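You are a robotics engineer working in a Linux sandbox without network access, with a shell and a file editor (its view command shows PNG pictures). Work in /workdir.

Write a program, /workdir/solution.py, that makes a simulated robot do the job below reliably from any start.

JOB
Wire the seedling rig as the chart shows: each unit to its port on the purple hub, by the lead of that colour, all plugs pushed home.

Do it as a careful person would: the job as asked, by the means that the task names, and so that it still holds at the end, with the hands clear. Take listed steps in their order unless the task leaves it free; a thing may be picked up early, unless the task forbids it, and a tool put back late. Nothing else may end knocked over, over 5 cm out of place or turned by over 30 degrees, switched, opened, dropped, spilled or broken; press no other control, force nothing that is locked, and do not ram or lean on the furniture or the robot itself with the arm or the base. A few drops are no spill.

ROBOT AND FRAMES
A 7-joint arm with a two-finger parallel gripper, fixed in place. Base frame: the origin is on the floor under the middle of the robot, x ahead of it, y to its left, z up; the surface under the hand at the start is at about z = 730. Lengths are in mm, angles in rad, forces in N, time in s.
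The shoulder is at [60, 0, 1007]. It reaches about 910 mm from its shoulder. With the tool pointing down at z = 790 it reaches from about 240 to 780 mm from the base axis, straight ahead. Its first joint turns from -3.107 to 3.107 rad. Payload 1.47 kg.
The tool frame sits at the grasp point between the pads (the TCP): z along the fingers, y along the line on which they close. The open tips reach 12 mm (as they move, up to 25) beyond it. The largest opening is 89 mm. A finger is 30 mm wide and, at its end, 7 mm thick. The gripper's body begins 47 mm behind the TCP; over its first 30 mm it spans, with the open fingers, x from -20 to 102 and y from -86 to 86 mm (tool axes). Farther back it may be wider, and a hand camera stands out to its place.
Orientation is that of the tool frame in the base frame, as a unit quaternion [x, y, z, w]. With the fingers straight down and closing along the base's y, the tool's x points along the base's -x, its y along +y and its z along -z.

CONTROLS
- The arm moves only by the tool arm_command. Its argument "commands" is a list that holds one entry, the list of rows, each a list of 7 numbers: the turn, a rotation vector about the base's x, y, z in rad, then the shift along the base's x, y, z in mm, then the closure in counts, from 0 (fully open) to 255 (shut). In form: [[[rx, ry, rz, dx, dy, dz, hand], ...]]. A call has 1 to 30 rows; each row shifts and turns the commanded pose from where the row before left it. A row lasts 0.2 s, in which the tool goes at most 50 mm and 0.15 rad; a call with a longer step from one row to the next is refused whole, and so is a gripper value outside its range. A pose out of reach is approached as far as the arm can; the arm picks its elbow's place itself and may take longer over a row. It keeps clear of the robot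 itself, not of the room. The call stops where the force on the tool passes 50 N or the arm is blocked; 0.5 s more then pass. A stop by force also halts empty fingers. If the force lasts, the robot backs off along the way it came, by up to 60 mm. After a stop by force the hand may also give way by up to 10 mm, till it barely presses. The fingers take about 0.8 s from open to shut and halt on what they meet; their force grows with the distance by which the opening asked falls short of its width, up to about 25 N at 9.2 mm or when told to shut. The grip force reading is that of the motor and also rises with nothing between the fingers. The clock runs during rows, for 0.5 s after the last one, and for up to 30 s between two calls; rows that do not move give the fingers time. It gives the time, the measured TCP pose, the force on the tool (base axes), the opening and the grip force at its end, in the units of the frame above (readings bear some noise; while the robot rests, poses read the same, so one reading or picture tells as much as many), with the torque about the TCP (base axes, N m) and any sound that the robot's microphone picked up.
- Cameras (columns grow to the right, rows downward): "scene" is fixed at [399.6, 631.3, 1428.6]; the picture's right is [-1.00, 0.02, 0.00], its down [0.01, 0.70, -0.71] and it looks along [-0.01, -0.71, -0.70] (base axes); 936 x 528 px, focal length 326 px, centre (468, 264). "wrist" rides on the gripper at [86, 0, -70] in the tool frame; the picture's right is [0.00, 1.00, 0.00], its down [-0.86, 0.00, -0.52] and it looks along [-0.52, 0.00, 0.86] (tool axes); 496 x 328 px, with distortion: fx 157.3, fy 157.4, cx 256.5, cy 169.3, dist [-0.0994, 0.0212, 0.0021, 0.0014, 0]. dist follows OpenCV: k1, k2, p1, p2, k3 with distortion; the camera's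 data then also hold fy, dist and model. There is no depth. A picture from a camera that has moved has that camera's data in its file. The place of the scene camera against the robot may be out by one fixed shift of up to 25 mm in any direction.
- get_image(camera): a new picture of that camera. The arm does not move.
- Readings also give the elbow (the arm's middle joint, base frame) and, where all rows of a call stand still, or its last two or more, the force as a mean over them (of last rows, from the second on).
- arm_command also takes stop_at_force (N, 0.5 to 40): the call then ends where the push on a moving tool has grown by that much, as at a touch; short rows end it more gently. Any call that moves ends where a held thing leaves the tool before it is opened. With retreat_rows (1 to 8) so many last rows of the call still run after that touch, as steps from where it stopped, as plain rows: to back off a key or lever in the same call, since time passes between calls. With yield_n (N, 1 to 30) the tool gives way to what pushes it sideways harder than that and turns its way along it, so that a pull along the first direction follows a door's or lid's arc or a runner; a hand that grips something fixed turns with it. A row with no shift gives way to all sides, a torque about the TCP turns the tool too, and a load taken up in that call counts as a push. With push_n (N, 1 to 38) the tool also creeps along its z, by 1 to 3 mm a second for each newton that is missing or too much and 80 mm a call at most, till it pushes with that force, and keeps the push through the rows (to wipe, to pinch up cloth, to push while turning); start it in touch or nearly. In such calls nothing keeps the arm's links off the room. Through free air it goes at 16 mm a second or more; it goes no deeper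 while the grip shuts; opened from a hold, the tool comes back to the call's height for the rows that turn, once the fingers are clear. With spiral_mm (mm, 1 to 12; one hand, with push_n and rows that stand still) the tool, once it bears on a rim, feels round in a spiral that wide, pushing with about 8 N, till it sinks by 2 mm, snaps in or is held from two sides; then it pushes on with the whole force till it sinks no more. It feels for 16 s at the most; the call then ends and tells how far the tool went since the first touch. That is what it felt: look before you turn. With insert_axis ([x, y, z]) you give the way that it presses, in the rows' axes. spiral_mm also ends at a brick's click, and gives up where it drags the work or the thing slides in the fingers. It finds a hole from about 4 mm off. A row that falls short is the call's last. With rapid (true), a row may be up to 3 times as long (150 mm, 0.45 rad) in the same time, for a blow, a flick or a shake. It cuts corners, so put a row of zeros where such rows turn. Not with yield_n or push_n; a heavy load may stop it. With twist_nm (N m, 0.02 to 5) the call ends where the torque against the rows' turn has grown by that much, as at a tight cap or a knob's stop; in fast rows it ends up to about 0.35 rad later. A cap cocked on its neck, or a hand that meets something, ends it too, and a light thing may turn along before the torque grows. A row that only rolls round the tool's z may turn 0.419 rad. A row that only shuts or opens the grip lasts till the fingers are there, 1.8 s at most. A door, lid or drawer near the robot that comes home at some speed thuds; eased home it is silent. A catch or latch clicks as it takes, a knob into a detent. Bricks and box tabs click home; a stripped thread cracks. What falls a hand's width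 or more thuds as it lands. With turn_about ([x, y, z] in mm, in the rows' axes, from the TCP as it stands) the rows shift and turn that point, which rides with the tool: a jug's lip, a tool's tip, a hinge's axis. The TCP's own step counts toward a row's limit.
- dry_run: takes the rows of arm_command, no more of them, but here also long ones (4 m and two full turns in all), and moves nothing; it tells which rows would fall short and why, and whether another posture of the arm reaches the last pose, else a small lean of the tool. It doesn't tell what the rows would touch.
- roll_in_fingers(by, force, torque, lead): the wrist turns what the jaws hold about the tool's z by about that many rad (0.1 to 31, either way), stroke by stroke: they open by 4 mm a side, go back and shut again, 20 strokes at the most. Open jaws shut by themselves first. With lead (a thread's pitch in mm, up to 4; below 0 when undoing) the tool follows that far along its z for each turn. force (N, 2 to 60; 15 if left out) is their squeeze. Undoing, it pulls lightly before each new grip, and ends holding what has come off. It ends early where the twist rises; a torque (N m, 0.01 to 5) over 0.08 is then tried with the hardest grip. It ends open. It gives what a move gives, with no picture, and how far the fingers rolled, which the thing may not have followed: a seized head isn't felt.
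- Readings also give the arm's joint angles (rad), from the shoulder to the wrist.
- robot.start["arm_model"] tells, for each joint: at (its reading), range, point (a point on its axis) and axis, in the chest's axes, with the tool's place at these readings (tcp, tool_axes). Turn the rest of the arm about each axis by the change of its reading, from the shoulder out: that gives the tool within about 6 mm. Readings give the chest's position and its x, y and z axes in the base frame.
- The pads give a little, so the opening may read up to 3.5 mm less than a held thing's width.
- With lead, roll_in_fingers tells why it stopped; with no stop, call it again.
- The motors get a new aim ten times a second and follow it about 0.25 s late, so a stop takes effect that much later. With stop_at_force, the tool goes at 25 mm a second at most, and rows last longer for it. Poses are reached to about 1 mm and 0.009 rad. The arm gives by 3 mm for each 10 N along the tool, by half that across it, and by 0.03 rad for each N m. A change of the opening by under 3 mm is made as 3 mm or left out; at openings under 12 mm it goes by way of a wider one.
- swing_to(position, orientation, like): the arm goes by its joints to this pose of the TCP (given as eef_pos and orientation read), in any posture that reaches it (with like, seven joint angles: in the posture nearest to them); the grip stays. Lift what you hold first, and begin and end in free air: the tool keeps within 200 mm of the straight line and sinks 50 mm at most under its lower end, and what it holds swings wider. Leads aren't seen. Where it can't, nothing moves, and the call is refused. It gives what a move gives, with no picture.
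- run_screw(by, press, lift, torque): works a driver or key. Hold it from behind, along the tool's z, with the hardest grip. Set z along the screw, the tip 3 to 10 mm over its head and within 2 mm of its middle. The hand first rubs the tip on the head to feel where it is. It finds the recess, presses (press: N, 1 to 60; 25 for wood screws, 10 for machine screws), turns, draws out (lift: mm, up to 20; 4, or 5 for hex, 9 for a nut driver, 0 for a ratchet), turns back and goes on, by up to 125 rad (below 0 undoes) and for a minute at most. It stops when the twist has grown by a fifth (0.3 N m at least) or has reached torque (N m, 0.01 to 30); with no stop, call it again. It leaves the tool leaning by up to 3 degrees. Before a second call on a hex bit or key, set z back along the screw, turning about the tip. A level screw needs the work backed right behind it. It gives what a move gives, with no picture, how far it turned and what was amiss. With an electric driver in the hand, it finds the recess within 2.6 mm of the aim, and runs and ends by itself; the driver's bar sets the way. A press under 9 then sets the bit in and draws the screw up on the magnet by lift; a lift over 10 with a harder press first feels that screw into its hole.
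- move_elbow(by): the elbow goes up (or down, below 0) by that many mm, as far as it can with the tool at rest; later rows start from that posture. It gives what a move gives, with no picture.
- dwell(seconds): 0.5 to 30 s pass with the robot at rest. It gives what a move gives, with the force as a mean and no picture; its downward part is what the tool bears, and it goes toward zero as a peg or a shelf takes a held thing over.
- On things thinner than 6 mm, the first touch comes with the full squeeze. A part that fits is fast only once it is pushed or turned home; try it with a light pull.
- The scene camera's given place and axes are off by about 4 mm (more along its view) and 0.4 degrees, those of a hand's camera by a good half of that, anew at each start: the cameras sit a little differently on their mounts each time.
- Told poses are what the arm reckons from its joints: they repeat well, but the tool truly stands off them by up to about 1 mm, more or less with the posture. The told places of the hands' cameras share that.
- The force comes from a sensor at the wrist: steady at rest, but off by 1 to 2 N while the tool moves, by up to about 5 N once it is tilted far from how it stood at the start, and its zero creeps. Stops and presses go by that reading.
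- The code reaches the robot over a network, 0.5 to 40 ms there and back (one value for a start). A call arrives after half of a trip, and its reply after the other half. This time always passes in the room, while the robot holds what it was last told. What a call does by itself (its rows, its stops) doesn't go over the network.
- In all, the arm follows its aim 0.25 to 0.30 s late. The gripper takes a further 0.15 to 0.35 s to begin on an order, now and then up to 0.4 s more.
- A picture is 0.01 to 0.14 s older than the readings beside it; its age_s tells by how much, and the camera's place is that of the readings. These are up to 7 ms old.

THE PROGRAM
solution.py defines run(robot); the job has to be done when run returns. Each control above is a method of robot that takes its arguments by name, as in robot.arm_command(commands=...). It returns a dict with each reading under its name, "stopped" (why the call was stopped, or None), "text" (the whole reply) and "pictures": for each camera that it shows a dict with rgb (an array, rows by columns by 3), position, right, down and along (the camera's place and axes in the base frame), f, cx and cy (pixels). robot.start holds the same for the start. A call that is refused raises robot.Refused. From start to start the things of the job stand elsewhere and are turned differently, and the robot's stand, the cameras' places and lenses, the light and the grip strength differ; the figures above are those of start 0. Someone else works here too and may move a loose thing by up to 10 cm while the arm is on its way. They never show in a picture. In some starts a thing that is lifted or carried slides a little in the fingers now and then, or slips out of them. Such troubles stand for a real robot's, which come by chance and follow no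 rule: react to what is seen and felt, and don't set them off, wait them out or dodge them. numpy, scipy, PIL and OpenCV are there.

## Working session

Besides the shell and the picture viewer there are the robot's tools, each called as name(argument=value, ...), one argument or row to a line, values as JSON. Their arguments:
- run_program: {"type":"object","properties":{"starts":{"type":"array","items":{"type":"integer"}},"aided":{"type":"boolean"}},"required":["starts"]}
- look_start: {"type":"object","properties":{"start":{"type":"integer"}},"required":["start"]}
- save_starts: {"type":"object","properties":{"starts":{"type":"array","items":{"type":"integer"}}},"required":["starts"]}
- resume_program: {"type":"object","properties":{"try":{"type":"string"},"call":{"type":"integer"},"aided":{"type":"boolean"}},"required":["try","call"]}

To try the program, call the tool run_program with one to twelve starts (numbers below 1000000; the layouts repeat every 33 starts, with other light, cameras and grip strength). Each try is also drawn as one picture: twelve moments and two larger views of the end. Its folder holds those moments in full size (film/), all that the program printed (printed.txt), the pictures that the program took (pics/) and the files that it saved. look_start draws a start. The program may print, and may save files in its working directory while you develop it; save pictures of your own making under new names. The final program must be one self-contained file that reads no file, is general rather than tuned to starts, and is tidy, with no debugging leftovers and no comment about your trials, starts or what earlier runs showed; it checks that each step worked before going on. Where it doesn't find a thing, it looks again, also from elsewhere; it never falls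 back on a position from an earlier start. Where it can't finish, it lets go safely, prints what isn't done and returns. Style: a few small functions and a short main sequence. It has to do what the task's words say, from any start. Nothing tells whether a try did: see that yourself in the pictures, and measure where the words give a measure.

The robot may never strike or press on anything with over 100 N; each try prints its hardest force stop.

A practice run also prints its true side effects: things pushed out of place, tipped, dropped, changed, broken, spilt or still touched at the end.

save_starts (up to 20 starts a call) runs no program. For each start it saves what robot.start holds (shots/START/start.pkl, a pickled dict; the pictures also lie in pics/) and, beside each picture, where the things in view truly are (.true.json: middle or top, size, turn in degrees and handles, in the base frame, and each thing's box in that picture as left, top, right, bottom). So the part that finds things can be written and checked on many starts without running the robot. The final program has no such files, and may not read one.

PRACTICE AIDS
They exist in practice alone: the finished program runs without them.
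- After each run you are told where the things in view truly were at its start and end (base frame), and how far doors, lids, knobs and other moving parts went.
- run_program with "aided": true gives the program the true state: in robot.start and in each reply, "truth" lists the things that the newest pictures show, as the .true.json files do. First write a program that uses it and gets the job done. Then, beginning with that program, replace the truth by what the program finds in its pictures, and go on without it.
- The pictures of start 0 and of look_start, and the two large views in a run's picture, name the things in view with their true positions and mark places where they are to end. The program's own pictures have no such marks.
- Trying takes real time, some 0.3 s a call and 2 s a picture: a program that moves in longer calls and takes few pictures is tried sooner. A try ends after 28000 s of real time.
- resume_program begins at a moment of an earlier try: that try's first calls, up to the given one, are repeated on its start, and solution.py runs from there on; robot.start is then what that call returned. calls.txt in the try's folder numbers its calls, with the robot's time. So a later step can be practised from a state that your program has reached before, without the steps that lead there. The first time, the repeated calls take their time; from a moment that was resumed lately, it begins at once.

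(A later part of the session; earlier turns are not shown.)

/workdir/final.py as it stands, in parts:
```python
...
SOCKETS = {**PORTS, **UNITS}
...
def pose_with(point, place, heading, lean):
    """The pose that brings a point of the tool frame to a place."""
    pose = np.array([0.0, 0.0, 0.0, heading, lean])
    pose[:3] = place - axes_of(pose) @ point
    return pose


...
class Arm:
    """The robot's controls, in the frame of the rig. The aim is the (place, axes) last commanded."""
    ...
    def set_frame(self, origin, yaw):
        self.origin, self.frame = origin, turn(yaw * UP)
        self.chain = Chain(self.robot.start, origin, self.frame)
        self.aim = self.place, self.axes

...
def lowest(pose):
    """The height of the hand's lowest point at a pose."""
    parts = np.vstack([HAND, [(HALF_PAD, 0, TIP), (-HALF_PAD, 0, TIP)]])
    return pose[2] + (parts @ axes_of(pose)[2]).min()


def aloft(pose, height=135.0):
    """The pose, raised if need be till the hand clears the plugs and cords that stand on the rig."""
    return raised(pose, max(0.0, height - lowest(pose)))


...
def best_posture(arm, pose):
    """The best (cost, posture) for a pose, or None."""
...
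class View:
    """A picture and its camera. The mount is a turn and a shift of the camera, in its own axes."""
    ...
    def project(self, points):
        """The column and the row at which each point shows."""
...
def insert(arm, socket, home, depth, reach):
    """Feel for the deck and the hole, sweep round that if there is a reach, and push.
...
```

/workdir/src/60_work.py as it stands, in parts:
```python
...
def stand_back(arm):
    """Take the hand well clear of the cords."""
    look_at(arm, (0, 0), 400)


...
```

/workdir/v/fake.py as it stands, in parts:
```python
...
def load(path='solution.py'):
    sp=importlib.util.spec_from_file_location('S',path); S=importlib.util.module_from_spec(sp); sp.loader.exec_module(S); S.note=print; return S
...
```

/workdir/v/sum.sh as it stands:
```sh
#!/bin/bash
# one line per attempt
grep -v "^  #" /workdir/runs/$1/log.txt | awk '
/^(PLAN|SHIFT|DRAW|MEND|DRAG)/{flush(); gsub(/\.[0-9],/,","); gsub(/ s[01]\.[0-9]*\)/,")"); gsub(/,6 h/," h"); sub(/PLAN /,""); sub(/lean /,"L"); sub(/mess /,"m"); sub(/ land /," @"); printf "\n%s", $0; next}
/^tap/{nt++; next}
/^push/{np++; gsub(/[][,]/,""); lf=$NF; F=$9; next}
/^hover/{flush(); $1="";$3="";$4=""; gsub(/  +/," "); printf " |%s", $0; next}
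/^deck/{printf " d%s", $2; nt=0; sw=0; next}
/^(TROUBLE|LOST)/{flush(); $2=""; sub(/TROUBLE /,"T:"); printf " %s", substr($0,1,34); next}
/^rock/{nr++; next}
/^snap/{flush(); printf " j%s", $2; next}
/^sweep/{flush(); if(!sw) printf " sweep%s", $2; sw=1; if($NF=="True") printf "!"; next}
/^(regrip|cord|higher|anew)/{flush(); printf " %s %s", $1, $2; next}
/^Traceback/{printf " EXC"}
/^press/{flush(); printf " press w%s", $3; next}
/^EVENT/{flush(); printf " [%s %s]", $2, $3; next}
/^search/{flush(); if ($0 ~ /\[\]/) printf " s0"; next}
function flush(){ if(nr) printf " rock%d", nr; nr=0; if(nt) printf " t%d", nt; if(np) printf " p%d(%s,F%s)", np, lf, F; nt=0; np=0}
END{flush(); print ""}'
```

```bash
cd /workdir && cat > v/t30.py <<'P'
import sys,pickle,numpy as np,cv2
sys.path.insert(0,'/workdir')
import final as S
run=sys.argv[1]; name=sys.argv[2]; idx=[int(a) for a in sys.argv[3:]]
D=pickle.load(open(f'/workdir/runs/{run}/data.pkl','rb'))
tiles=[]
for i in idx:
    v=S.View(D['log'][i]['pic'],D['origin'],D['frame'],D['mount'])
    c,r=v.project(S.SOCKETS[name]+[0,0,10.]); c,r=int(c),int(r)
    im=np.uint8(np.clip(v.rgb*1.3,0,255)); im=cv2.copyMakeBorder(im,60,60,60,60,cv2.BORDER_CONSTANT)
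    c=np.clip(c,0,495); r=np.clip(r,0,327)
    t=cv2.resize(im[r+20:r+100,c+20:c+100],(400,400),interpolation=cv2.INTER_CUBIC)
    cv2.putText(t,str(i),(4,16),0,0.55,(255,0,255),2); tiles.append(t)
while len(tiles)%3: tiles.append(tiles[0]*0)
cv2.imwrite('/workdir/v/a.png',np.vstack([np.hstack(tiles[i:i+3]) for i in range(0,len(tiles),3)])[...,::-1])
P
python v/t30.py 029_start171 A 20 21 27 39 45 47; sed -n '/#1985 /,/#2010 /p' runs/029_start171/log.txt | cut -c1-160 | grep -v "^push"
```

```text
  #1985 arm_c 1  t 2310.6 real 4653 [321.1, 529.2, 797.9] F [2.5, 5.2, 2.7] w 11.9 q [0.76, 0.63, 0.41, 1.73, -0.35, 0.83, -1.44]  
  #1986 arm_c 1  t 2312.1 real 4656 [321.1, 529.2, 798.7] F [-0.09, 0.58, 0.86] w 23.8 q [0.76, 0.63, 0.41, 1.73, -0.35, 0.83, -1.44]  
  #1987 arm_c 6  t 2313.9 real 4659 [320.7, 528.5, 889.9] F [-0.2, 0.2, -0.4] w 23.8 q [0.73, 0.51, 0.47, 1.64, -0.28, 1.06, -1.49]  
  #1988 arm_c 3  t 2315.0 real 4660 [320.7, 528.5, 979.1] F [-0.8, -0.3, -0.9] w 23.8 q [0.74, 0.45, 0.5, 1.46, -0.24, 1.29, -1.52]  
  #1989 swing   t 2317.9 real 4661 [322.9, 528.5, 979.5] F [0.0, 0.2, -0.1] w 23.8 q [0.97, 0.41, 0.18, 1.46, -0.07, 1.27, 0.37]  
  #1990 arm_c 3  t 2319.0 real 4661 [322.9, 528.6, 889.0] F [0.1, 0.6, -0.1] w 24.1 q [0.97, 0.48, 0.17, 1.63, -0.1, 1.04, 0.38]  
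  #1991 arm_c 2  t 2319.9 real 4662 [323.1, 528.5, 846.7] F [-0.2, 0.1, -0.2] w 23.8 q [0.97, 0.54, 0.17, 1.67, -0.11, 0.95, 0.39]  
  #1992 arm_c 1  t 2320.7 real 4662 [322.0, 529.5, 848.0] F [-0.2, 0.2, -0.2] w 24.1 q [0.97, 0.53, 0.17, 1.67, -0.11, 0.95, 0.39]  
  #1993 arm_c 1  t 2321.4 real 4663 [323.0, 528.5, 847.2] F [-0.2, 0.0, -0.3] w 23.8 q [0.96, 0.53, 0.17, 1.69, -0.1, 0.93, 0.39]  
  #1994 arm_c 1  t 2322.2 real 4663 [323.3, 528.5, 847.2] F [0.1, 0.1, -0.3] w 23.8 q [0.97, 0.53, 0.17, 1.68, -0.11, 0.93, 0.39]  
  #1995 arm_c 1 {'stop_at_force': 12} t 2323.6 real 4665 [323.1, 528.7, 828.4] F [-0.3, 0.2, 0.1] w 23.8 q [0.97, 0.56, 0.17, 1.69, -0.12, 0.9, 0.4]  
  #1996 arm_c 3  t 2324.8 real 4666 [323.1, 528.8, 828.6] F [-0.18, 0.05, -0.13] w 24.1 q [0.97, 0.56, 0.17, 1.69, -0.12, 0.9, 0.4]  
  #1997 arm_c 1  t 2325.9 real 4668 [323.1, 528.6, 828.5] F [-0.08, -0.24, -0.04] w 5.9 q [0.97, 0.56, 0.17, 1.69, -0.12, 0.91, 0.4]  
press A 5.9 [-0.1, -0.3, 0.1]
  #1998 arm_c 1  t 2326.6 real 4669 [323.1, 528.6, 828.5] F [-0.3, -0.9, 2.1] w 5.9 q [0.97, 0.56, 0.17, 1.69, -0.12, 0.91, 0.4]  
  #1999 arm_c 1  t 2327.4 real 4670 [323.2, 528.8, 828.5] F [-0.9, -1.9, 5.0] w 5.9 q [0.97, 0.56, 0.17, 1.69, -0.12, 0.9, 0.4]  
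  #2000 arm_c 1  t 2328.1 real 4671 [323.1, 528.6, 828.5] F [-0.1, -0.7, 4.6] w 5.9 q [0.97, 0.56, 0.17, 1.69, -0.12, 0.9, 0.4]  
  #2001 arm_c 1  t 2328.8 real 4672 [323.1, 528.6, 828.5] F [-0.4, -1.1, 6.1] w 5.9 q [0.97, 0.56, 0.17, 1.69, -0.12, 0.9, 0.4]  
  #2002 arm_c 1  t 2329.6 real 4674 [323.0, 528.6, 827.7] F [-0.6, -1.7, 7.7] w 5.9 q [0.97, 0.56, 0.17, 1.69, -0.12, 0.9, 0.4] snap 
EVENT #2002 snap 
snap 0.8 7.8
  #2003 arm_c 1  t 2330.3 real 4675 [322.8, 527.5, 827.5] F [0.4, 1.2, 2.3] w 5.9 q [0.97, 0.56, 0.17, 1.7, -0.12, 0.89, 0.4]  
  #2004 arm_c 1  t 2331.1 real 4676 [322.6, 527.3, 827.4] F [0.9, 1.4, 1.5] w 5.9 q [0.97, 0.56, 0.17, 1.7, -0.12, 0.89, 0.4]  
  #2005 arm_c 1  t 2331.8 real 4677 [322.6, 527.3, 827.4] F [0.2, 0.3, 2.6] w 5.9 q [0.97, 0.56, 0.17, 1.7, -0.12, 0.9, 0.4]  
  #2006 arm_c 1  t 2332.6 real 4678 [322.5, 527.3, 827.4] F [0.3, 1.0, 0.8] w 5.9 q [0.97, 0.56, 0.17, 1.7, -0.12, 0.9, 0.4]  
  #2007 arm_c 1  t 2333.7 real 4680 [322.5, 527.2, 827.3] F [0.01, 0.5, 0.09] w 24.1 q [0.97, 0.56, 0.17, 1.7, -0.12, 0.9, 0.4]  
  #2008 arm_c 4  t 2335.0 real 4681 [322.7, 526.7, 889.4] F [-0.4, 0.7, -0.5] w 24.1 q [0.96, 0.47, 0.18, 1.64, -0.1, 1.04, 0.39]  
  #2009 arm_c 3  t 2336.4 real 4683 [322.6, 526.4, 979.8] F [-0.1, 0.0, 0.3] w 24.1 q [0.95, 0.41, 0.2, 1.48, -0.08, 1.27, 0.37]  
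  #2010 swing   t 2337.7 real 4683 [351.3, 400.4, 1133.6] F [0.2, 0.3, -0.4] w 24.1 q [0.8, -0.09, 0.14, 1.72, -0.01, 1.31, 0.16]  
```

View /workdir/v/a.png

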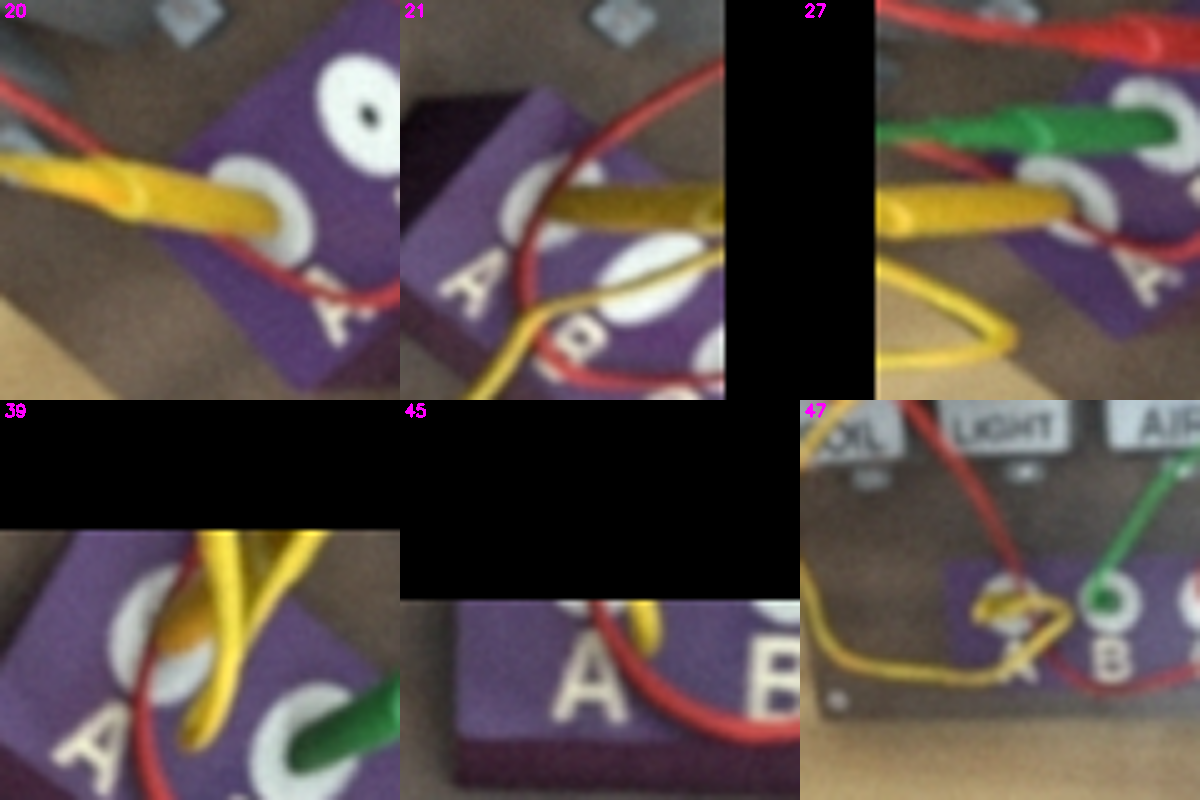

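```bash
cd /workdir && ls shots | tr '\n' ' '; cat > v/t31.py <<'P'
import sys,glob,pickle,numpy as np
sys.path.insert(0,'/workdir')
import final as S
class R: pass
for run in sorted(glob.glob('/workdir/runs/02[789]_start*'),key=lambda r:int(r.split('start')[1])%33):
    n=int(run.split('start')[1]); 
    try: st=pickle.load(open(f'/workdir/shots/{n%33}/start.pkl','rb'))
    except Exception as e: print(n,'no'); continue
    D=pickle.load(open(run+'/data.pkl','rb'))
    r=R(); r.start=st; a=S.Arm(r); a.set_frame(D['origin'],np.arctan2(D['frame'][1,0],D['frame'][0,0]))
    out=[]
    for h in (0,0.4,-0.4):
        eye=np.array([40,0,380.]); pose=S.aloft(S.pose_with(np.array([86.,0,-70]),eye,h,0.2))
        f=S.best_posture(a,pose); out.append(round(f[0],2) if f else None)
    print(n%33,out,round(S.lowest(pose)),end=' | ')
P
python v/t31.py
```

```text
0 1 10 11 12 13 14 15 16 17 18 19 2 20 21 22 23 24 25 26 27 28 29 3 30 31 32 4 5 6 7 8 9 0 [np.float64(0.36), np.float64(0.45), np.float64(0.3)] 268 | 1 [np.float64(0.34), np.float64(0.23), np.float64(0.41)] 268 | 2 [np.float64(0.44), np.float64(0.32), np.float64(0.51)] 268 | 3 [np.float64(0.29), np.float64(0.21), np.float64(0.37)] 268 | 4 [np.float64(0.41), np.float64(0.33), np.float64(0.52)] 268 | 5 [np.float64(0.27), np.float64(0.17), np.float64(0.35)] 268 | 6 [np.float64(0.34), np.float64(0.28), np.float64(0.41)] 268 | 7 [np.float64(0.37), np.float64(0.26), np.float64(0.44)] 268 | 8 [np.float64(0.39), np.float64(0.31), np.float64(0.46)] 268 | 9 [np.float64(0.42), np.float64(0.32), np.float64(0.49)] 268 | 10 [np.float64(0.36), np.float64(0.49), np.float64(0.28)] 268 | 11 [np.float64(0.28), np.float64(0.16), np.float64(0.32)] 268 | 12 [np.float64(0.29), np.float64(0.25), np.float64(0.39)] 268 | 13 [np.float64(0.4), np.float64(0.46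), np.float64(0.38)] 268 | 14 [np.float64(0.38), np.float64(0.46), np.float64(0.33)] 268 | 14 [np.float64(0.37), np.float64(0.46), np.float64(0.33)] 268 | 15 [np.float64(0.39), np.float64(0.27), np.float64(0.44)] 268 | 16 [np.float64(0.39), np.float64(0.31), np.float64(0.48)] 268 | 17 [np.float64(0.39), np.float64(0.33), np.float64(0.48)] 268 | 17 [np.float64(0.39), np.float64(0.33), np.float64(0.48)] 268 | 18 [np.float64(0.43), np.float64(0.48), np.float64(0.35)] 268 | 19 [np.float64(0.31), np.float64(0.19), np.float64(0.36)] 268 | 20 [np.float64(0.29), np.float64(0.21), np.float64(0.39)] 268 | 21 [np.float64(0.36), np.float64(0.27), np.float64(0.45)] 268 | 21 [np.float64(0.36), np.float64(0.27), np.float64(0.45)] 268 | 22 [np.float64(0.4), np.float64(0.33), np.float64(0.45)] 268 | 23 [np.float64(0.36), np.float64(0.25), np.float64(0.45)] 268 | 24 [np.float64(0.36), np.float64(0.29), np.float64(0.46)] 268 | 25 [np.float64(0.44), np.float64(0.52), np.float64(0.35)] 268 | 26 [np.float64(0.42), np.float64(0.29), np.float64(0.47)] 268 | 27 [np.float64(0.37), np.float64(0.27), np.float64(0.44)] 268 | 28 [np.float64(0.36), np.float64(0.3), np.float64(0.44)] 268 | 29 [np.float64(0.35), np.float64(0.23), np.float64(0.41)] 268 | 30 [np.float64(0.41), np.float64(0.3), np.float64(0.48)] 268 | 31 [np.float64(0.39), np.float64(0.31), np.float64(0.5)] 268 | 32 [np.float64(0.4), np.float64(0.45), np.float64(0.32)] 268 | 
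```

```bash
cd /workdir && rm -rf src_v9 && cp -r src src_v9 && sed -i 's/\[40,0,380.\]/[0,0,400.]/' v/t31.py && python v/t31.py | grep -o None | wc -l; sed -i 's/    look_at(arm, (0, 0), 400)$/    look_at(arm, (0, 0), 400, (0, 0.3, -0.3))/' src/60_work.py && grep -n "look_at(arm, (0, 0)" src/60_work.py && ./b.sh && python - <<'P'
import cv2,numpy as np
ims=[cv2.imread(f'/workdir/runs/029_start{n}/film/'+sorted(__import__('os').listdir(f'/workdir/runs/029_start{n}/film'))[-1]) for n in (182,185,188)]
print([i.shape for i in ims])
P
python v/t30.py 029_start182 FAN -1 -2 -3 && cp v/a.png v/b1.png; python v/t30.py 029_start185 FAN -1 -2 -3 && cp v/a.png v/b2.png; python v/t30.py 029_start188 FAN -1 -2 -3 && cp v/a.png v/b3.png; python -c "
import cv2,numpy as np
cv2.imwrite('/workdir/v/a.png',cv2.resize(np.vstack([cv2.imread(f'/workdir/v/b{i}.png') for i in (1,2,3)]),None,fx=0.7,fy=0.7))"; for n in 182 185 188; do v/sum.sh 029_start$n | grep "white FAN" | cut -c1-250; done
```

```text
0
505:    look_at(arm, (0, 0), 400, (0, 0.3, -0.3))
1337 final.py
[(400, 640, 3), (400, 640, 3), (400, 640, 3)]
white FAN (-122,193 h1.44) L58 m0.0 @0 | 40  d0.8 t2 p12(6.3,F14.7) [#777 snap] p1(3.1,F8.1) j3.2 regrip 11.6 p8(6.3,F15.2)
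SHIFT white FAN (-96,95 h1.88) L17 m0.0
white FAN (-126,146 h1.84) L58 m0.0 @0 | 27  d3.8 t1 p15(6.5,F14.3) [#598 snap] p1(3.4,F11.6) j3.1 regrip 12.0 p11(6.0,F16.2) s0 s0 s0 s0
white FAN (-120,262 h2.05) L52 m0.0 @0 | 37  d0.5 t1 p14(6.3,F14.5) [#650 snap] p1(2.2,F8.8) j4.1 regrip 12.0 p10(6.8,F15.6)
```

View /workdir/v/a.png

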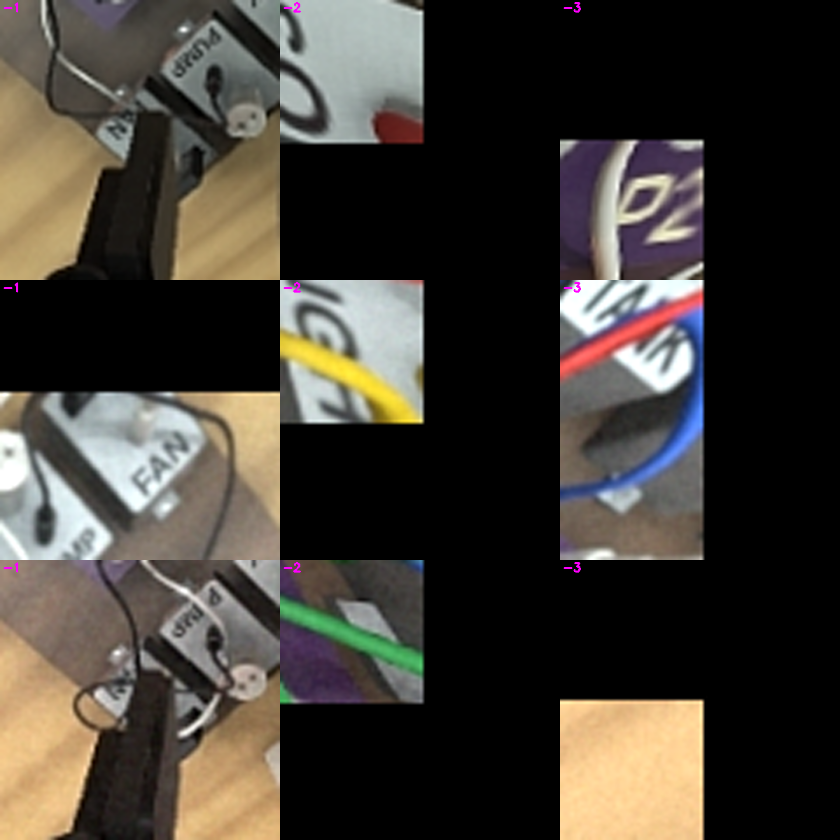

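```bash
cd /workdir && v/sum.sh 029_start169 | cut -c1-260 | head -12; sed -n '/#150 /,/#168 /p' runs/029_start169/log.txt | cut -c1-190 | grep -v "^push"; grep -n "pic wrist" runs/029_start169/log.txt | sed -n 9,18p | awk '{printf "%s %s | ", $2, $5}'
```

```text
red C (-91,287 h2.88) L52 m0.0 @282.0 | 9  d-1.0 t1 p14(6.3,F14.6) [#72 snap] p1(2.0,F10.2) j4.3 regrip 12.0 p8(6.8,F15.8)
red SOIL (-129,275 h2.38) L52 m0.0 @0 | 11  d-0.3 t1 p19(4.4,F9.6) [#139 snap] p1(1.8,F9.9) j2.6 regrip 11.5 p11(6.8,F16.7) [#163 pop]
yellow A (-132,-268 h2.53) L58 m0.0 @-150.0 | 13  d-0.3 t1 p14(6.2,F13.7) [#204 snap] p1(2.3,F7.9) j3.9 regrip 12.0 p8(6.3,F15.6)
MEND A press w2.8 p19(13.4,F31.0)
MEND SOIL press w0.0
yellow LIGHT (-129,-165 h-2.23) L45 m0.0 @0 | 15  d-1.7 rock1 t1 p18(6.0,F15.5) [#313 snap] p1(2.2,F10.9) j3.8 regrip 12.0 p9(6.8,F15.2) s0 s0 s0 LOST 
DRAW OUT red C -238.0 True higher -0.5 [#354 pop] | 18  d-0.0 t3 p20(6.0,F15.5) [#391 snap] p1(1.9,F11.1) j4.1 regrip 12.0 p10(6.7,F15.7)
red SOIL (-109,-245 h-1.65) L58 m0.0 @0 | 20  d-0.9 t1 p16(5.9,F14.4) [#457 snap] p1(1.4,F10.3) j4.5 regrip 12.0 p11(6.8,F15.1)
green B (-16,312 h-3.09) L30 m0.0 @-194.0 | 22  d-0.8 t1 p17(4.6,F20.1) regrip 12.0 p4(6.7,F7.9) [#537 snap] p1(5.9,F7.8) j0.8 p10(5.5,F15.7)
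green TANK (-98,-250 h-2.10) L52 m0.0 @0 | 24  d-1.0 rock1 t1 p20(3.9,F16.4) [#601 snap] p1(1.4,F15.1) j2.4 regrip 12.0 p8(6.8,F15.0)
white P1 (36,-322 h-3.10) L30 m0.0 @194.0 | 26  d1.5 t1 p17(5.5,F24.4) regrip 12.0 p5(5.5,F7.8) [#674 snap] p1(4.5,F7.5) j1.0 p8(6.2,F15.5)
  #150 arm_c 1  t 200.9 real 275 [300.8, 524.8, 806.1] F [-1.8, -0.2, 8.5] w 11.5 q [0.93, 0.48, 0.02, 2.25, -0.8, -0.33, -2.69]  
  #151 arm_c 1  t 201.7 real 276 [300.7, 524.8, 806.0] F [-0.9, -0.4, 9.8] w 11.5 q [0.94, 0.48, 0.01, 2.26, -0.79, -0.33, -2.69]  
  #152 arm_c 1  t 202.5 real 278 [300.7, 524.8, 806.0] F [-1.1, -1.1, 11.2] w 11.5 q [0.95, 0.48, 0.0, 2.26, -0.79, -0.34, -2.69]  
  #153 arm_c 1  t 203.3 real 280 [300.6, 525.1, 805.9] F [-1.5, -2.0, 13.8] w 11.5 q [0.96, 0.49, -0.0, 2.26, -0.78, -0.34, -2.7]  
  #154 arm_c 1  t 204.0 real 282 [300.6, 525.1, 805.8] F [-1.5, -0.8, 13.2] w 11.5 q [0.96, 0.49, -0.01, 2.26, -0.78, -0.35, -2.7]  
  #155 arm_c 1  t 204.8 real 284 [300.6, 525.0, 805.8] F [-0.8, 0.6, 13.6] w 11.5 q [0.97, 0.49, -0.02, 2.26, -0.77, -0.35, -2.7]  
  #156 arm_c 1  t 205.6 real 286 [300.5, 524.9, 805.7] F [-1.2, -0.7, 16.8] w 11.5 q [0.98, 0.49, -0.02, 2.27, -0.77, -0.36, -2.71]  
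  #157 arm_c 1  t 206.3 real 288 [300.6, 525.0, 805.8] F [0.5, 3.9, 6.9] w 11.5 q [0.96, 0.49, -0.01, 2.26, -0.78, -0.35, -2.7]  
  #158 arm_c 1  t 207.1 real 290 [300.5, 525.1, 805.8] F [1.0, 3.7, 4.8] w 11.5 q [0.96, 0.48, -0.01, 2.26, -0.78, -0.34, -2.69]  
  #159 arm_c 1  t 207.9 real 291 [300.5, 525.1, 805.9] F [1.5, 5.0, 1.6] w 11.5 q [0.95, 0.48, 0.0, 2.26, -0.79, -0.33, -2.69]  
  #160 arm_c 1  t 208.7 real 293 [300.6, 525.1, 805.9] F [0.4, 3.7, 1.2] w 11.5 q [0.94, 0.48, 0.01, 2.25, -0.8, -0.33, -2.68]  
  #161 arm_c 1  t 209.9 real 295 [299.6, 523.9, 804.9] F [0.32, 1.19, 0.14] w 23.5 q [0.94, 0.48, 0.02, 2.26, -0.8, -0.31, -2.68]  
  #162 arm_c 6  t 211.6 real 298 [294.2, 506.2, 894.5] F [0.7, -0.1, -0.6] w 23.5 q [0.01, 0.35, 0.99, 2.33, -0.91, 0.01, -2.7]  
  #163 arm_c 3  t 212.9 real 301 [293.7, 506.6, 985.7] F [0.3, 0.1, -0.5] w 23.5 q [-0.52, 0.48, 1.64, 2.27, -0.83, 0.35, -2.8] pop 
EVENT #163 pop 
  #164 swing   t 215.5 real 306 [611.8, -241.1, 1323.3] F [1.0, -1.3, 0.0] w 23.5 q [-0.43, -0.1, 0.05, 1.6, -0.21, 0.7, -2.22]  
  #165 swing   t 217.2 real 307 [440.9, -5.1, 984.3] F [0.4, 0.0, 0.4] w 23.5 q [-0.2, -0.34, 0.07, 2.35, 0.24, 1.11, -1.52]  
  #166 arm_c 3  t 218.4 real 308 [441.3, -5.0, 893.9] F [0.6, 0.4, 0.3] w 23.5 q [-0.18, -0.22, 0.07, 2.51, 0.28, 0.83, -1.58]  
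  #167 pic wrist 12 
search yellow 12 [-133.0, -267.0] ['(-132.2,-268.2,6 h2.53 s0.98)', '(-153.3,-299.5,6 h2.53 s0.97)'] 
PLAN yellow A (-132.2,-268.2,6 h2.53 s0.98) lean 58 mess 0.0 land -150.0
  #168 arm_c 3  t 220.5 real 311 [441.1, -4.3, 983.7] F [0.6, 0.3, 0.1] w 23.5 q [-0.18, -0.34, 0.06, 2.35, 0.24, 1.11, -1.52]  
#35 8 | #40 9 | #95 10 | #101 11 | #167 12 | #172 13 | #271 14 | #276 15 | #338 16 | #342 17 | 
```

run_program(
  starts=[198,201,203,205,206,207,208,209,210,211,213,216],
)

```text
start 198: the program ran to its end; ended at 1289 s after 992 calls; force stops 0; side effects: none; picture: runs/030_start198/film.png
truly, at the start (base frame, mm): red lead middle [614.0, 285.0, 732.0]; red plug middle [492.0, 302.0, 736.0], turned 91.0 degrees; red plug middle [492.0, 264.0, 736.0], turned 91.0 degrees; yellow lead middle [408.0, -264.0, 732.0]; yellow plug middle [344.0, -162.0, 736.0], turned 74.0 degrees; yellow plug middle [334.0, -198.0, 736.0], turned 74.0 degrees; blue lead middle [468.0, -472.0, 732.0]; blue plug middle [346.0, -454.0, 736.0], turned 91.0 degrees; blue plug middle [347.0, -492.0, 736.0], turned 91.0 degrees; green lead middle [428.0, 344.0, 732.0]; green plug middle [312.0, 386.0, 736.0], turned 77.0 degrees; green plug middle [304.0, 349.0, 736.0], turned 77.0 degrees; black lead middle [591.0, 491.0, 732.0]; black plug middle [477.0, 451.0, 736.0], turned 119.0 degrees; black plug middle [495.0, 417.0, 736.0], turned 119.0 degrees; white lead middle [486.0, -392.0, 732.0]
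truly, at the end (base frame, mm): red lead middle [539.0, 65.0, 788.0]; red plug middle [544.0, 165.0, 781.0], turned -107.0 degrees; red plug middle [453.0, 7.0, 781.0], turned 62.0 degrees; yellow lead middle [479.0, 127.0, 789.0]; yellow plug middle [544.0, 93.0, 781.0], turned 159.0 degrees; yellow plug middle [453.0, 95.0, 781.0], turned 134.0 degrees; blue lead middle [504.0, 28.0, 788.0]; blue plug middle [453.0, -37.0, 781.0], turned 122.0 degrees; blue plug middle [544.0, 21.0, 781.0], turned 69.0 degrees; green lead middle [538.0, -19.0, 790.0]; green plug middle [544.0, -51.0, 781.0], turned 79.0 degrees; green plug middle [453.0, 51.0, 781.0], turned 57.0 degrees; black lead middle [518.0, -187.0, 795.0]; black plug middle [453.0, -125.0, 783.0], turned 52.0 degrees; black plug middle [544.0, -123.0, 783.0], turned 29.0 degrees; white lead middle [520.0, -135.0, 812.0]
All twelve plugs are home.

start 201: the program ran to its end; ended at 1332 s after 1064 calls; force stops 0; side effects: none; picture: runs/030_start201/film.png
truly, at the start (base frame, mm): red lead middle [240.0, 573.0, 733.0]; red plug middle [174.0, 473.0, 736.0], turned 158.0 degrees; red plug middle [206.0, 452.0, 736.0], turned 156.0 degrees; yellow lead middle [618.0, 121.0, 732.0]; yellow plug middle [498.0, 96.0, 736.0], turned 111.0 degrees; yellow plug middle [511.0, 60.0, 736.0], turned 111.0 degrees; blue lead middle [826.0, 28.0, 734.0]; blue plug middle [701.0, 8.0, 736.0], turned 106.0 degrees; blue plug middle [719.0, -25.0, 736.0], turned 103.0 degrees; green lead middle [162.0, 574.0, 734.0]; green plug middle [54.0, 509.0, 736.0], turned 128.0 degrees; green plug middle [81.0, 485.0, 736.0], turned 129.0 degrees; black lead middle [127.0, 708.0, 732.0];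 black plug middle [58.0, 608.0, 736.0], turned 155.0 degrees; black plug middle [93.0, 591.0, 736.0], turned 155.0 degrees; white lead middle [739.0, 4.0, 732.0]
truly, at the end (base frame, mm): red lead middle [463.0, 473.0, 800.0]; red plug middle [422.0, 361.0, 781.0], turned 113.0 degrees; red plug middle [374.0, 537.0, 781.0], turned -22.0 degrees; yellow lead middle [369.0, 497.0, 795.0]; yellow plug middle [359.0, 423.0, 781.0], turned 159.0 degrees; yellow plug middle [425.0, 486.0, 781.0], turned 10.0 degrees; blue lead middle [524.0, 363.0, 806.0]; blue plug middle [476.0, 435.0, 781.0], turned -36.0 degrees; blue plug middle [453.0, 330.0, 781.0], turned 120.0 degrees; green lead middle [502.0, 413.0, 805.0]; green plug middle [527.0, 384.0, 781.0], turned 123.0 degrees; green plug middle [390.0, 392.0, 781.0], turned 104.0 degrees; black lead middle [548.0, 363.0, 820.0]; black plug middle [515.0, 267.0, 783.0], turned 175.0 degrees; black plug middle [577.0, 332.0, 784.0], turned -165.0 degrees; white lead middle [516.0, 303.0, 794.0]
All twelve plugs are home.

start 203: the program ran to its end; ended at 1091 s after 847 calls; force stops 0; side effects: none; picture: runs/030_start203/film.png
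truly, at the start (base frame, mm): red lead middle [228.0, 482.0, 732.0]; red plug middle [154.0, 418.0, 736.0], turned 100.0 degrees; red plug middle [161.0, 381.0, 736.0], turned 100.0 degrees; yellow lead middle [641.0, 127.0, 733.0]; yellow plug middle [529.0, 77.0, 736.0], turned 122.0 degrees; yellow plug middle [549.0, 45.0, 736.0], turned 123.0 degrees; blue lead middle [683.0, 70.0, 733.0]; blue plug middle [641.0, -51.0, 736.0], turned 169.0 degrees; blue plug middle [682.0, -48.0, 736.0], turned 166.0 degrees; green lead middle [238.0, 640.0, 733.0]; green plug middle [136.0, 571.0, 736.0], turned 132.0 degrees; green plug middle [163.0, 542.0, 736.0], turned 133.0 degrees; black lead middle [108.0, 562.0, 732.0]; black plug middle [12.0, 489.0, 736.0], turned 136.0 degrees; black plug middle [40.0, 463.0, 736.0], turned 136.0 degrees; white lead middle [746.0, 59.0, 734.0]
truly, at the end (base frame, mm): red lead middle [381.0, 455.0, 813.0]; red plug middle [386.0, 325.0, 781.0], turned 102.0 degrees; red plug middle [339.0, 501.0, 781.0], turned 124.0 degrees; yellow lead middle [351.0, 460.0, 801.0]; yellow plug middle [389.0, 450.0, 781.0], turned -25.0 degrees; yellow plug middle [324.0, 387.0, 781.0], turned 178.0 degrees; blue lead middle [461.0, 399.0, 799.0]; blue plug middle [440.0, 399.0, 781.0], turned 64.0 degrees; blue plug middle [417.0, 294.0, 781.0], turned 164.0 degrees; green lead middle [464.0, 378.0, 800.0]; green plug middle [491.0, 349.0, 781.0], turned 120.0 degrees; green plug middle [355.0, 356.0, 781.0], turned 101.0 degrees; black lead middle [497.0, 260.0, 800.0]; black plug middle [479.0, 232.0, 783.0], turned 103.0 degrees; black plug middle [542.0, 298.0, 783.0], turned 37.0 degrees; white lead middle [522.0, 267.0, 794.0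]
All twelve plugs are home.

start 205: the program ran to its end; ended at 1459 s after 1199 calls; force stops 0; side effects: none; picture: runs/030_start205/film.png
truly, at the start (base frame, mm): red lead middle [219.0, 482.0, 733.0]; red plug middle [156.0, 375.0, 736.0], turned 158.0 degrees; red plug middle [192.0, 362.0, 736.0], turned 159.0 degrees; yellow lead middle [738.0, 147.0, 734.0]; yellow plug middle [628.0, 92.0, 736.0], turned 124.0 degrees; yellow plug middle [650.0, 61.0, 736.0], turned 128.0 degrees; blue lead middle [760.0, 67.0, 732.0]; blue plug middle [726.0, -52.0, 736.0], turned 170.0 degrees; blue plug middle [763.0, -56.0, 736.0], turned 175.0 degrees; green lead middle [283.0, 567.0, 732.0]; green plug middle [164.0, 535.0, 736.0], turned 115.0 degrees; green plug middle [180.0, 501.0, 736.0], turned 118.0 degrees; black lead middle [159.0, 598.0, 732.0]; black plug middle [72.0, 514.0, 736.0], turned 143.0 degrees; black plug middle [102.0, 491.0, 736.0], turned 143.0 degrees; white lead middle [592.0, 92.0, 741.0]
truly, at the end (base frame, mm): red lead middle [414.0, 389.0, 792.0]; red plug middle [374.0, 466.0, 781.0], turned -55.0 degrees; red plug middle [421.0, 290.0, 781.0], turned 138.0 degrees; yellow lead middle [361.0, 410.0, 793.0]; yellow plug middle [425.0, 415.0, 781.0], turned 143.0 degrees; yellow plug middle [359.0, 352.0, 781.0], turned 78.0 degrees; blue lead middle [510.0, 355.0, 808.0]; blue plug middle [452.0, 259.0, 781.0], turned 177.0 degrees; blue plug middle [476.0, 364.0, 781.0], turned 146.0 degrees; green lead middle [498.0, 323.0, 799.0]; green plug middle [390.0, 321.0, 781.0], turned 96.0 degrees; green plug middle [527.0, 313.0, 781.0], turned -81.0 degrees; black lead middle [595.0, 215.0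, 800.0]; black plug middle [515.0, 197.0, 783.0], turned 100.0 degrees; black plug middle [577.0, 262.0, 783.0], turned -78.0 degrees; white lead middle [560.0, 234.0, 790.0]
All twelve plugs are home.

start 206: the program ran to its end; ended at 1534 s after 1184 calls; force stops 0; side effects: none; picture: runs/030_start206/film.png
truly, at the start (base frame, mm): red lead middle [315.0, 576.0, 732.0]; red plug middle [203.0, 536.0, 736.0], turned 108.0 degrees; red plug middle [215.0, 500.0, 736.0], turned 108.0 degrees; yellow lead middle [548.0, 118.0, 732.0]; yellow plug middle [457.0, 35.0, 736.0], turned 169.0 degrees; yellow plug middle [494.0, 27.0, 736.0], turned 169.0 degrees; blue lead middle [625.0, 54.0, 732.0]; blue plug middle [528.0, -23.0, 736.0], turned 137.0 degrees; blue plug middle [556.0, -48.0, 736.0], turned 137.0 degrees; green lead middle [143.0, 542.0, 732.0]; green plug middle [51.0, 460.0, 736.0], turned 141.0 degrees; green plug middle [80.0, 436.0, 736.0], turned 141.0 degrees; black lead middle [45.0, 647.0, 732.0]; black plug middle [-32.0, 554.0, 736.0], turned 150.0 degrees; black plug middle [1.0, 534.0, 736.0], turned 150.0 degrees; white lead middle [738.0, 58.0, 732.0]
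truly, at the end (base frame, mm): red lead middle [396.0, 412.0, 802.0]; red plug middle [339.0, 501.0, 781.0], turned 156.0 degrees; red plug middle [386.0, 325.0, 781.0], turned 111.0 degrees; yellow lead middle [329.0, 419.0, 787.0]; yellow plug middle [390.0, 450.0, 781.0], turned 163.0 degrees; yellow plug middle [324.0, 387.0, 781.0], turned 163.0 degrees; blue lead middle [428.0, 388.0, 795.0]; blue plug middle [417.0, 294.0, 781.0], turned 165.0 degrees; blue plug middle [441.0, 399.0, 782.0], turned 96.0 degrees; green lead middle [466.0, 377.0, 799.0]; green plug middle [491.0, 348.0, 781.0], turned 137.0 degrees; green plug middle [355.0, 356.0, 781.0], turned 98.0 degrees; black lead middle [486.0, 270.0, 798.0]; black plug middle [542.0, 298.0, 783.0], turned -146.0 degrees; black plug middle [479.0, 232.0, 783.0], turned 69.0 degrees; white lead middle [530.0, 266.0, 801.0]
All twelve plugs are home.

start 207: the program ran to its end; ended at 1677 s after 1242 calls; force stops 0; side effects: none; picture: runs/030_start207/film.png
truly, at the start (base frame, mm): red lead middle [220.0, 585.0, 732.0]; red plug middle [119.0, 515.0, 736.0], turned 134.0 degrees; red plug middle [145.0, 487.0, 736.0], turned 134.0 degrees; yellow lead middle [727.0, 352.0, 732.0]; yellow plug middle [650.0, 255.0, 736.0], turned 156.0 degrees; yellow plug middle [685.0, 239.0, 736.0], turned 156.0 degrees; blue lead middle [799.0, 112.0, 732.0]; blue plug middle [687.0, 60.0, 736.0], turned 124.0 degrees; blue plug middle [708.0, 29.0, 736.0], turned 124.0 degrees; green lead middle [195.0, 681.0, 732.0]; green plug middle [100.0, 604.0, 736.0], turned 136.0 degrees; green plug middle [127.0, 577.0, 736.0], turned 138.0 degrees; black lead middle [200.0, 754.0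, 734.0]; black plug middle [79.0, 726.0, 736.0], turned 112.0 degrees; black plug middle [99.0, 692.0, 736.0], turned 112.0 degrees; white lead middle [667.0, 149.0, 732.0]
truly, at the end (base frame, mm): red lead middle [414.0, 501.0, 806.0]; red plug middle [422.0, 431.0, 781.0], turned 96.0 degrees; red plug middle [374.0, 607.0, 781.0], turned 173.0 degrees; yellow lead middle [364.0, 537.0, 787.0]; yellow plug middle [425.0, 556.0, 781.0], turned 121.0 degrees; yellow plug middle [359.0, 494.0, 781.0], turned 100.0 degrees; blue lead middle [453.0, 448.0, 802.0]; blue plug middle [452.0, 400.0, 781.0], turned 107.0 degrees; blue plug middle [476.0, 505.0, 781.0], turned -40.0 degrees; green lead middle [476.0, 436.0, 790.0]; green plug middle [527.0, 455.0, 781.0], turned -113.0 degrees; green plug middle [390.0, 462.0, 781.0], turned 104.0 degrees; black lead middle [556.0, 341.0, 793.0]; black plug middle [514.0, 337.0, 784.0], turned -166.0 degrees; black plug middle [578.0, 404.0, 783.0], turned 142.0 degrees; white lead middle [500.0, 385.0, 800.0]
All twelve plugs are home.

start 208: the program ran to its end; ended at 1336 s after 959 calls; force stops 0; side effects: none; picture: runs/030_start208/film.png
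truly, at the start (base frame, mm): red lead middle [453.0, 233.0, 732.0]; red plug middle [339.0, 263.0, 736.0], turned 72.0 degrees; red plug middle [327.0, 227.0, 736.0], turned 72.0 degrees; yellow lead middle [399.0, -250.0, 732.0]; yellow plug middle [315.0, -162.0, 736.0], turned 85.0 degrees; yellow plug middle [311.0, -200.0, 736.0], turned 85.0 degrees; blue lead middle [510.0, -454.0, 733.0]; blue plug middle [390.0, -426.0, 736.0], turned 84.0 degrees; blue plug middle [388.0, -464.0, 736.0], turned 86.0 degrees; green lead middle [488.0, 374.0, 732.0]; green plug middle [366.0, 350.0, 736.0], turned 110.0 degrees; green plug middle [379.0, 314.0, 736.0], turned 110.0 degrees; black lead middle [597.0, 459.0, 732.0]; black plug middle [477.0, 476.0, 736.0], turned 91.0 degrees; black plug middle [478.0, 438.0, 736.0], turned 91.0 degrees; white lead middle [398.0, -382.0, 732.0]
truly, at the end (base frame, mm): red lead middle [551.0, 65.0, 801.0]; red plug middle [453.0, 7.0, 781.0], turned 107.0 degrees; red plug middle [544.0, 165.0, 781.0], turned 172.0 degrees; yellow lead middle [482.0, 51.0, 795.0]; yellow plug middle [544.0, 93.0, 781.0], turned 73.0 degrees; yellow plug middle [453.0, 95.0, 781.0], turned 135.0 degrees; blue lead middle [511.0, 12.0, 800.0]; blue plug middle [453.0, -37.0, 781.0], turned 120.0 degrees; blue plug middle [544.0, 21.0, 781.0], turned 70.0 degrees; green lead middle [546.0, -9.0, 804.0]; green plug middle [544.0, -51.0, 781.0], turned 77.0 degrees; green plug middle [453.0, 51.0, 781.0], turned 61.0 degrees; black lead middle [480.0, -155.0, 791.0]; black plug middle [453.0, -125.0, 783.0], turned 122.0 degrees; black plug middle [544.0, -123.0, 783.0], turned 111.0 degrees; white lead middle [517.0, -133.0, 796.0]
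All twelve plugs are home.

start 209: the program ran to its end; ended at 1152 s after 916 calls; force stops 0; side effects: none; picture: runs/030_start209/film.png
truly, at the start (base frame, mm): red lead middle [303.0, 401.0, 754.0]; red plug middle [235.0, 316.0, 736.0], turned 148.0 degrees; red plug middle [267.0, 296.0, 736.0], turned 148.0 degrees; yellow lead middle [559.0, 68.0, 732.0]; yellow plug middle [449.0, 90.0, 736.0], turned 137.0 degrees; yellow plug middle [477.0, 64.0, 736.0], turned 137.0 degrees; blue lead middle [805.0, 111.0, 734.0]; blue plug middle [764.0, -5.0, 736.0], turned 165.0 degrees; blue plug middle [800.0, -13.0, 736.0], turned 170.0 degrees; green lead middle [218.0, 491.0, 732.0]; green plug middle [106.0, 440.0, 736.0], turned 124.0 degrees; green plug middle [127.0, 408.0, 736.0], turned 124.0 degrees; black lead middle [164.0, 703.0, 732.0]; black plug middle [100.0, 600.0, 736.0], turned 157.0 degrees; black plug middle [135.0, 585.0, 736.0], turned 157.0 degrees; white lead middle [724.0, 53.0, 732.0]
truly, at the end (base frame, mm): red lead middle [419.0, 399.0, 804.0]; red plug middle [374.0, 466.0, 781.0], turned 142.0 degrees; red plug middle [421.0, 290.0, 781.0], turned 66.0 degrees; yellow lead middle [387.0, 357.0, 793.0]; yellow plug middle [425.0, 415.0, 781.0], turned 158.0 degrees; yellow plug middle [359.0, 352.0, 781.0], turned 165.0 degrees; blue lead middle [491.0, 362.0, 796.0]; blue plug middle [452.0, 259.0, 781.0], turned 169.0 degrees; blue plug middle [476.0, 364.0, 781.0], turned 113.0 degrees; green lead middle [483.0, 376.0, 782.0]; green plug middle [390.0, 321.0, 781.0], turned 107.0 degrees; green plug middle [527.0, 313.0, 781.0], turned -40.0 degrees; black lead middle [565.0, 190.0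, 791.0]; black plug middle [515.0, 196.0, 783.0], turned 167.0 degrees; black plug middle [577.0, 262.0, 784.0], turned 83.0 degrees; white lead middle [570.0, 232.0, 794.0]
All twelve plugs are home.

start 210: the program ran to its end; ended at 1843 s after 1459 calls; force stops 0; side effects: none; picture: runs/030_start210/film.png
truly, at the start (base frame, mm): red lead middle [191.0, 448.0, 732.0]; red plug middle [156.0, 332.0, 736.0], turned 167.0 degrees; red plug middle [193.0, 323.0, 736.0], turned 167.0 degrees; yellow lead middle [508.0, 184.0, 752.0]; yellow plug middle [467.0, 84.0, 736.0], turned 155.0 degrees; yellow plug middle [501.0, 68.0, 736.0], turned 155.0 degrees; blue lead middle [608.0, 42.0, 732.0]; blue plug middle [564.0, -74.0, 736.0], turned 169.0 degrees; blue plug middle [602.0, -81.0, 736.0], turned 168.0 degrees; green lead middle [152.0, 570.0, 732.0]; green plug middle [63.0, 485.0, 736.0], turned 142.0 degrees; green plug middle [93.0, 462.0, 736.0], turned 142.0 degrees; black lead middle [116.0, 665.0, 732.0]; black plug middle [9.0, 608.0, 736.0], turned 127.0 degrees; black plug middle [32.0, 577.0, 736.0], turned 127.0 degrees; white lead middle [646.0, 105.0, 734.0]
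truly, at the end (base frame, mm): red lead middle [420.0, 439.0, 803.0]; red plug middle [339.0, 501.0, 781.0], turned 129.0 degrees; red plug middle [386.0, 325.0, 781.0], turned 157.0 degrees; yellow lead middle [374.0, 384.0, 790.0]; yellow plug middle [324.0, 388.0, 781.0], turned -48.0 degrees; yellow plug middle [390.0, 450.0, 781.0], turned -48.0 degrees; blue lead middle [396.0, 361.0, 801.0]; blue plug middle [417.0, 294.0, 781.0], turned 165.0 degrees; blue plug middle [441.0, 400.0, 781.0], turned 132.0 degrees; green lead middle [461.0, 353.0, 798.0]; green plug middle [491.0, 348.0, 781.0], turned 90.0 degrees; green plug middle [355.0, 356.0, 781.0], turned 90.0 degrees; black lead middle [504.0, 241.0, 806.0]; black plug middle [541.0, 297.0, 784.0], turned -143.0 degrees; black plug middle [479.0, 232.0, 783.0], turned 126.0 degrees; white lead middle [526.0, 265.0, 798.0]
All twelve plugs are home.

start 211: the program ran to its end; ended at 1096 s after 908 calls; force stops 0; side effects: none; picture: runs/030_start211/film.png
truly, at the start (base frame, mm): red lead middle [222.0, 434.0, 738.0]; red plug middle [176.0, 321.0, 736.0], turned 167.0 degrees; red plug middle [213.0, 312.0, 736.0], turned 167.0 degrees; yellow lead middle [605.0, 143.0, 732.0]; yellow plug middle [509.0, 66.0, 736.0], turned 138.0 degrees; yellow plug middle [537.0, 41.0, 736.0], turned 138.0 degrees; blue lead middle [767.0, 40.0, 732.0]; blue plug middle [671.0, -37.0, 736.0], turned 138.0 degrees; blue plug middle [699.0, -62.0, 736.0], turned 138.0 degrees; green lead middle [206.0, 544.0, 732.0]; green plug middle [88.0, 506.0, 736.0], turned 117.0 degrees; green plug middle [105.0, 472.0, 736.0], turned 117.0 degrees; black lead middle [80.0, 576.0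, 732.0]; black plug middle [-33.0, 534.0, 736.0], turned 119.0 degrees; black plug middle [-15.0, 501.0, 736.0], turned 119.0 degrees; white lead middle [677.0, 103.0, 732.0]
truly, at the end (base frame, mm): red lead middle [415.0, 453.0, 804.0]; red plug middle [339.0, 501.0, 781.0], turned 141.0 degrees; red plug middle [386.0, 325.0, 781.0], turned 161.0 degrees; yellow lead middle [329.0, 472.0, 793.0]; yellow plug middle [324.0, 387.0, 781.0], turned -180.0 degrees; yellow plug middle [390.0, 450.0, 781.0], turned -40.0 degrees; blue lead middle [473.0, 393.0, 810.0]; blue plug middle [417.0, 294.0, 781.0], turned 170.0 degrees; blue plug middle [441.0, 399.0, 781.0], turned 137.0 degrees; green lead middle [454.0, 406.0, 787.0]; green plug middle [355.0, 356.0, 781.0], turned 104.0 degrees; green plug middle [491.0, 349.0, 781.0], turned -44.0 degrees; black lead middle [556.0, 233.0, 800.0]; black plug middle [542.0, 298.0, 783.0], turned -107.0 degrees; black plug middle [479.0, 232.0, 783.0], turned 102.0 degrees; white lead middle [522.0, 265.0, 796.0]
All twelve plugs are home.

start 213: the program ran to its end; ended at 2102 s after 1609 calls; force stops 0; side effects: none; picture: runs/030_start213/film.png
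truly, at the start (base frame, mm): red lead middle [117.0, 541.0, 733.0]; red plug middle [77.0, 424.0, 736.0], turned 168.0 degrees; red plug middle [114.0, 418.0, 736.0], turned 170.0 degrees; yellow lead middle [514.0, 150.0, 732.0]; yellow plug middle [408.0, 83.0, 736.0], turned 148.0 degrees; yellow plug middle [440.0, 63.0, 736.0], turned 148.0 degrees; blue lead middle [721.0, 17.0, 732.0]; blue plug middle [610.0, -36.0, 736.0], turned 125.0 degrees; blue plug middle [632.0, -68.0, 736.0], turned 125.0 degrees; green lead middle [77.0, 587.0, 733.0]; green plug middle [-17.0, 504.0, 736.0], turned 139.0 degrees; green plug middle [13.0, 484.0, 736.0], turned 143.0 degrees; black lead middle [182.0, 624.0, 732.0]; black plug middle [84.0, 554.0, 736.0], turned 135.0 degrees; black plug middle [111.0, 527.0, 736.0], turned 136.0 degrees; white lead middle [659.0, 124.0, 732.0]
truly, at the end (base frame, mm): red lead middle [353.0, 490.0, 792.0]; red plug middle [351.0, 361.0, 781.0], turned 157.0 degrees; red plug middle [303.0, 537.0, 781.0], turned -37.0 degrees; yellow lead middle [362.0, 408.0, 796.0]; yellow plug middle [354.0, 486.0, 781.0], turned -73.0 degrees; yellow plug middle [289.0, 423.0, 781.0], turned 160.0 degrees; blue lead middle [356.0, 387.0, 801.0]; blue plug middle [382.0, 330.0, 781.0], turned 170.0 degrees; blue plug middle [405.0, 435.0, 781.0], turned -36.0 degrees; green lead middle [428.0, 381.0, 824.0]; green plug middle [320.0, 392.0, 781.0], turned 174.0 degrees; green plug middle [456.0, 384.0, 781.0], turned -80.0 degrees; black lead middle [450.0, 298.0, 800.0]; black plug middle [444.0, 267.0, 783.0], turned -95.0 degrees; black plug middle [506.0, 333.0, 783.0], turned 142.0 degrees; white lead middle [467.0, 267.0, 795.0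]
All twelve plugs are home.

start 216: the program ran to its end; ended at 1380 s after 1048 calls; force stops 0; side effects: none; picture: runs/030_start216/film.png
truly, at the start (base frame, mm): red lead middle [409.0, 177.0, 732.0]; red plug middle [302.0, 135.0, 736.0], turned 104.0 degrees; red plug middle [311.0, 98.0, 736.0], turned 104.0 degrees; yellow lead middle [387.0, -279.0, 733.0]; yellow plug middle [320.0, -206.0, 736.0], turned 116.0 degrees; yellow plug middle [337.0, -240.0, 736.0], turned 116.0 degrees; blue lead middle [582.0, -448.0, 732.0]; blue plug middle [459.0, -464.0, 736.0], turned 106.0 degrees; blue plug middle [470.0, -500.0, 736.0], turned 106.0 degrees; green lead middle [522.0, 307.0, 735.0]; green plug middle [395.0, 308.0, 736.0], turned 96.0 degrees; green plug middle [409.0, 265.0, 736.0], turned 98.0 degrees; black lead middle [460.0, 329.0, 733.0]; black plug middle [361.0, 399.0, 736.0], turned 68.0 degrees; black plug middle [346.0, 365.0, 736.0], turned 63.0 degrees; white lead middle [436.0, -434.0, 733.0]
truly, at the end (base frame, mm): red lead middle [553.0, 1.0, 793.0]; red plug middle [453.0, -43.0, 781.0], turned 44.0 degrees; red plug middle [544.0, 115.0, 781.0], turned -115.0 degrees; yellow lead middle [498.0, 79.0, 783.0]; yellow plug middle [453.0, 45.0, 781.0], turned 120.0 degrees; yellow plug middle [544.0, 43.0, 781.0], turned -30.0 degrees; blue lead middle [507.0, -13.0, 806.0]; blue plug middle [453.0, -87.0, 781.0], turned 122.0 degrees; blue plug middle [544.0, -29.0, 781.0], turned 82.0 degrees; green lead middle [545.0, -60.0, 801.0]; green plug middle [544.0, -101.0, 781.0], turned 75.0 degrees; green plug middle [453.0, 1.0, 781.0], turned 49.0 degrees; black lead middle [481.0, -190.0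, 804.0]; black plug middle [543.0, -174.0, 784.0], turned -24.0 degrees; black plug middle [454.0, -175.0, 784.0], turned -112.0 degrees; white lead middle [525.0, -195.0, 804.0]
All twelve plugs are home.
```

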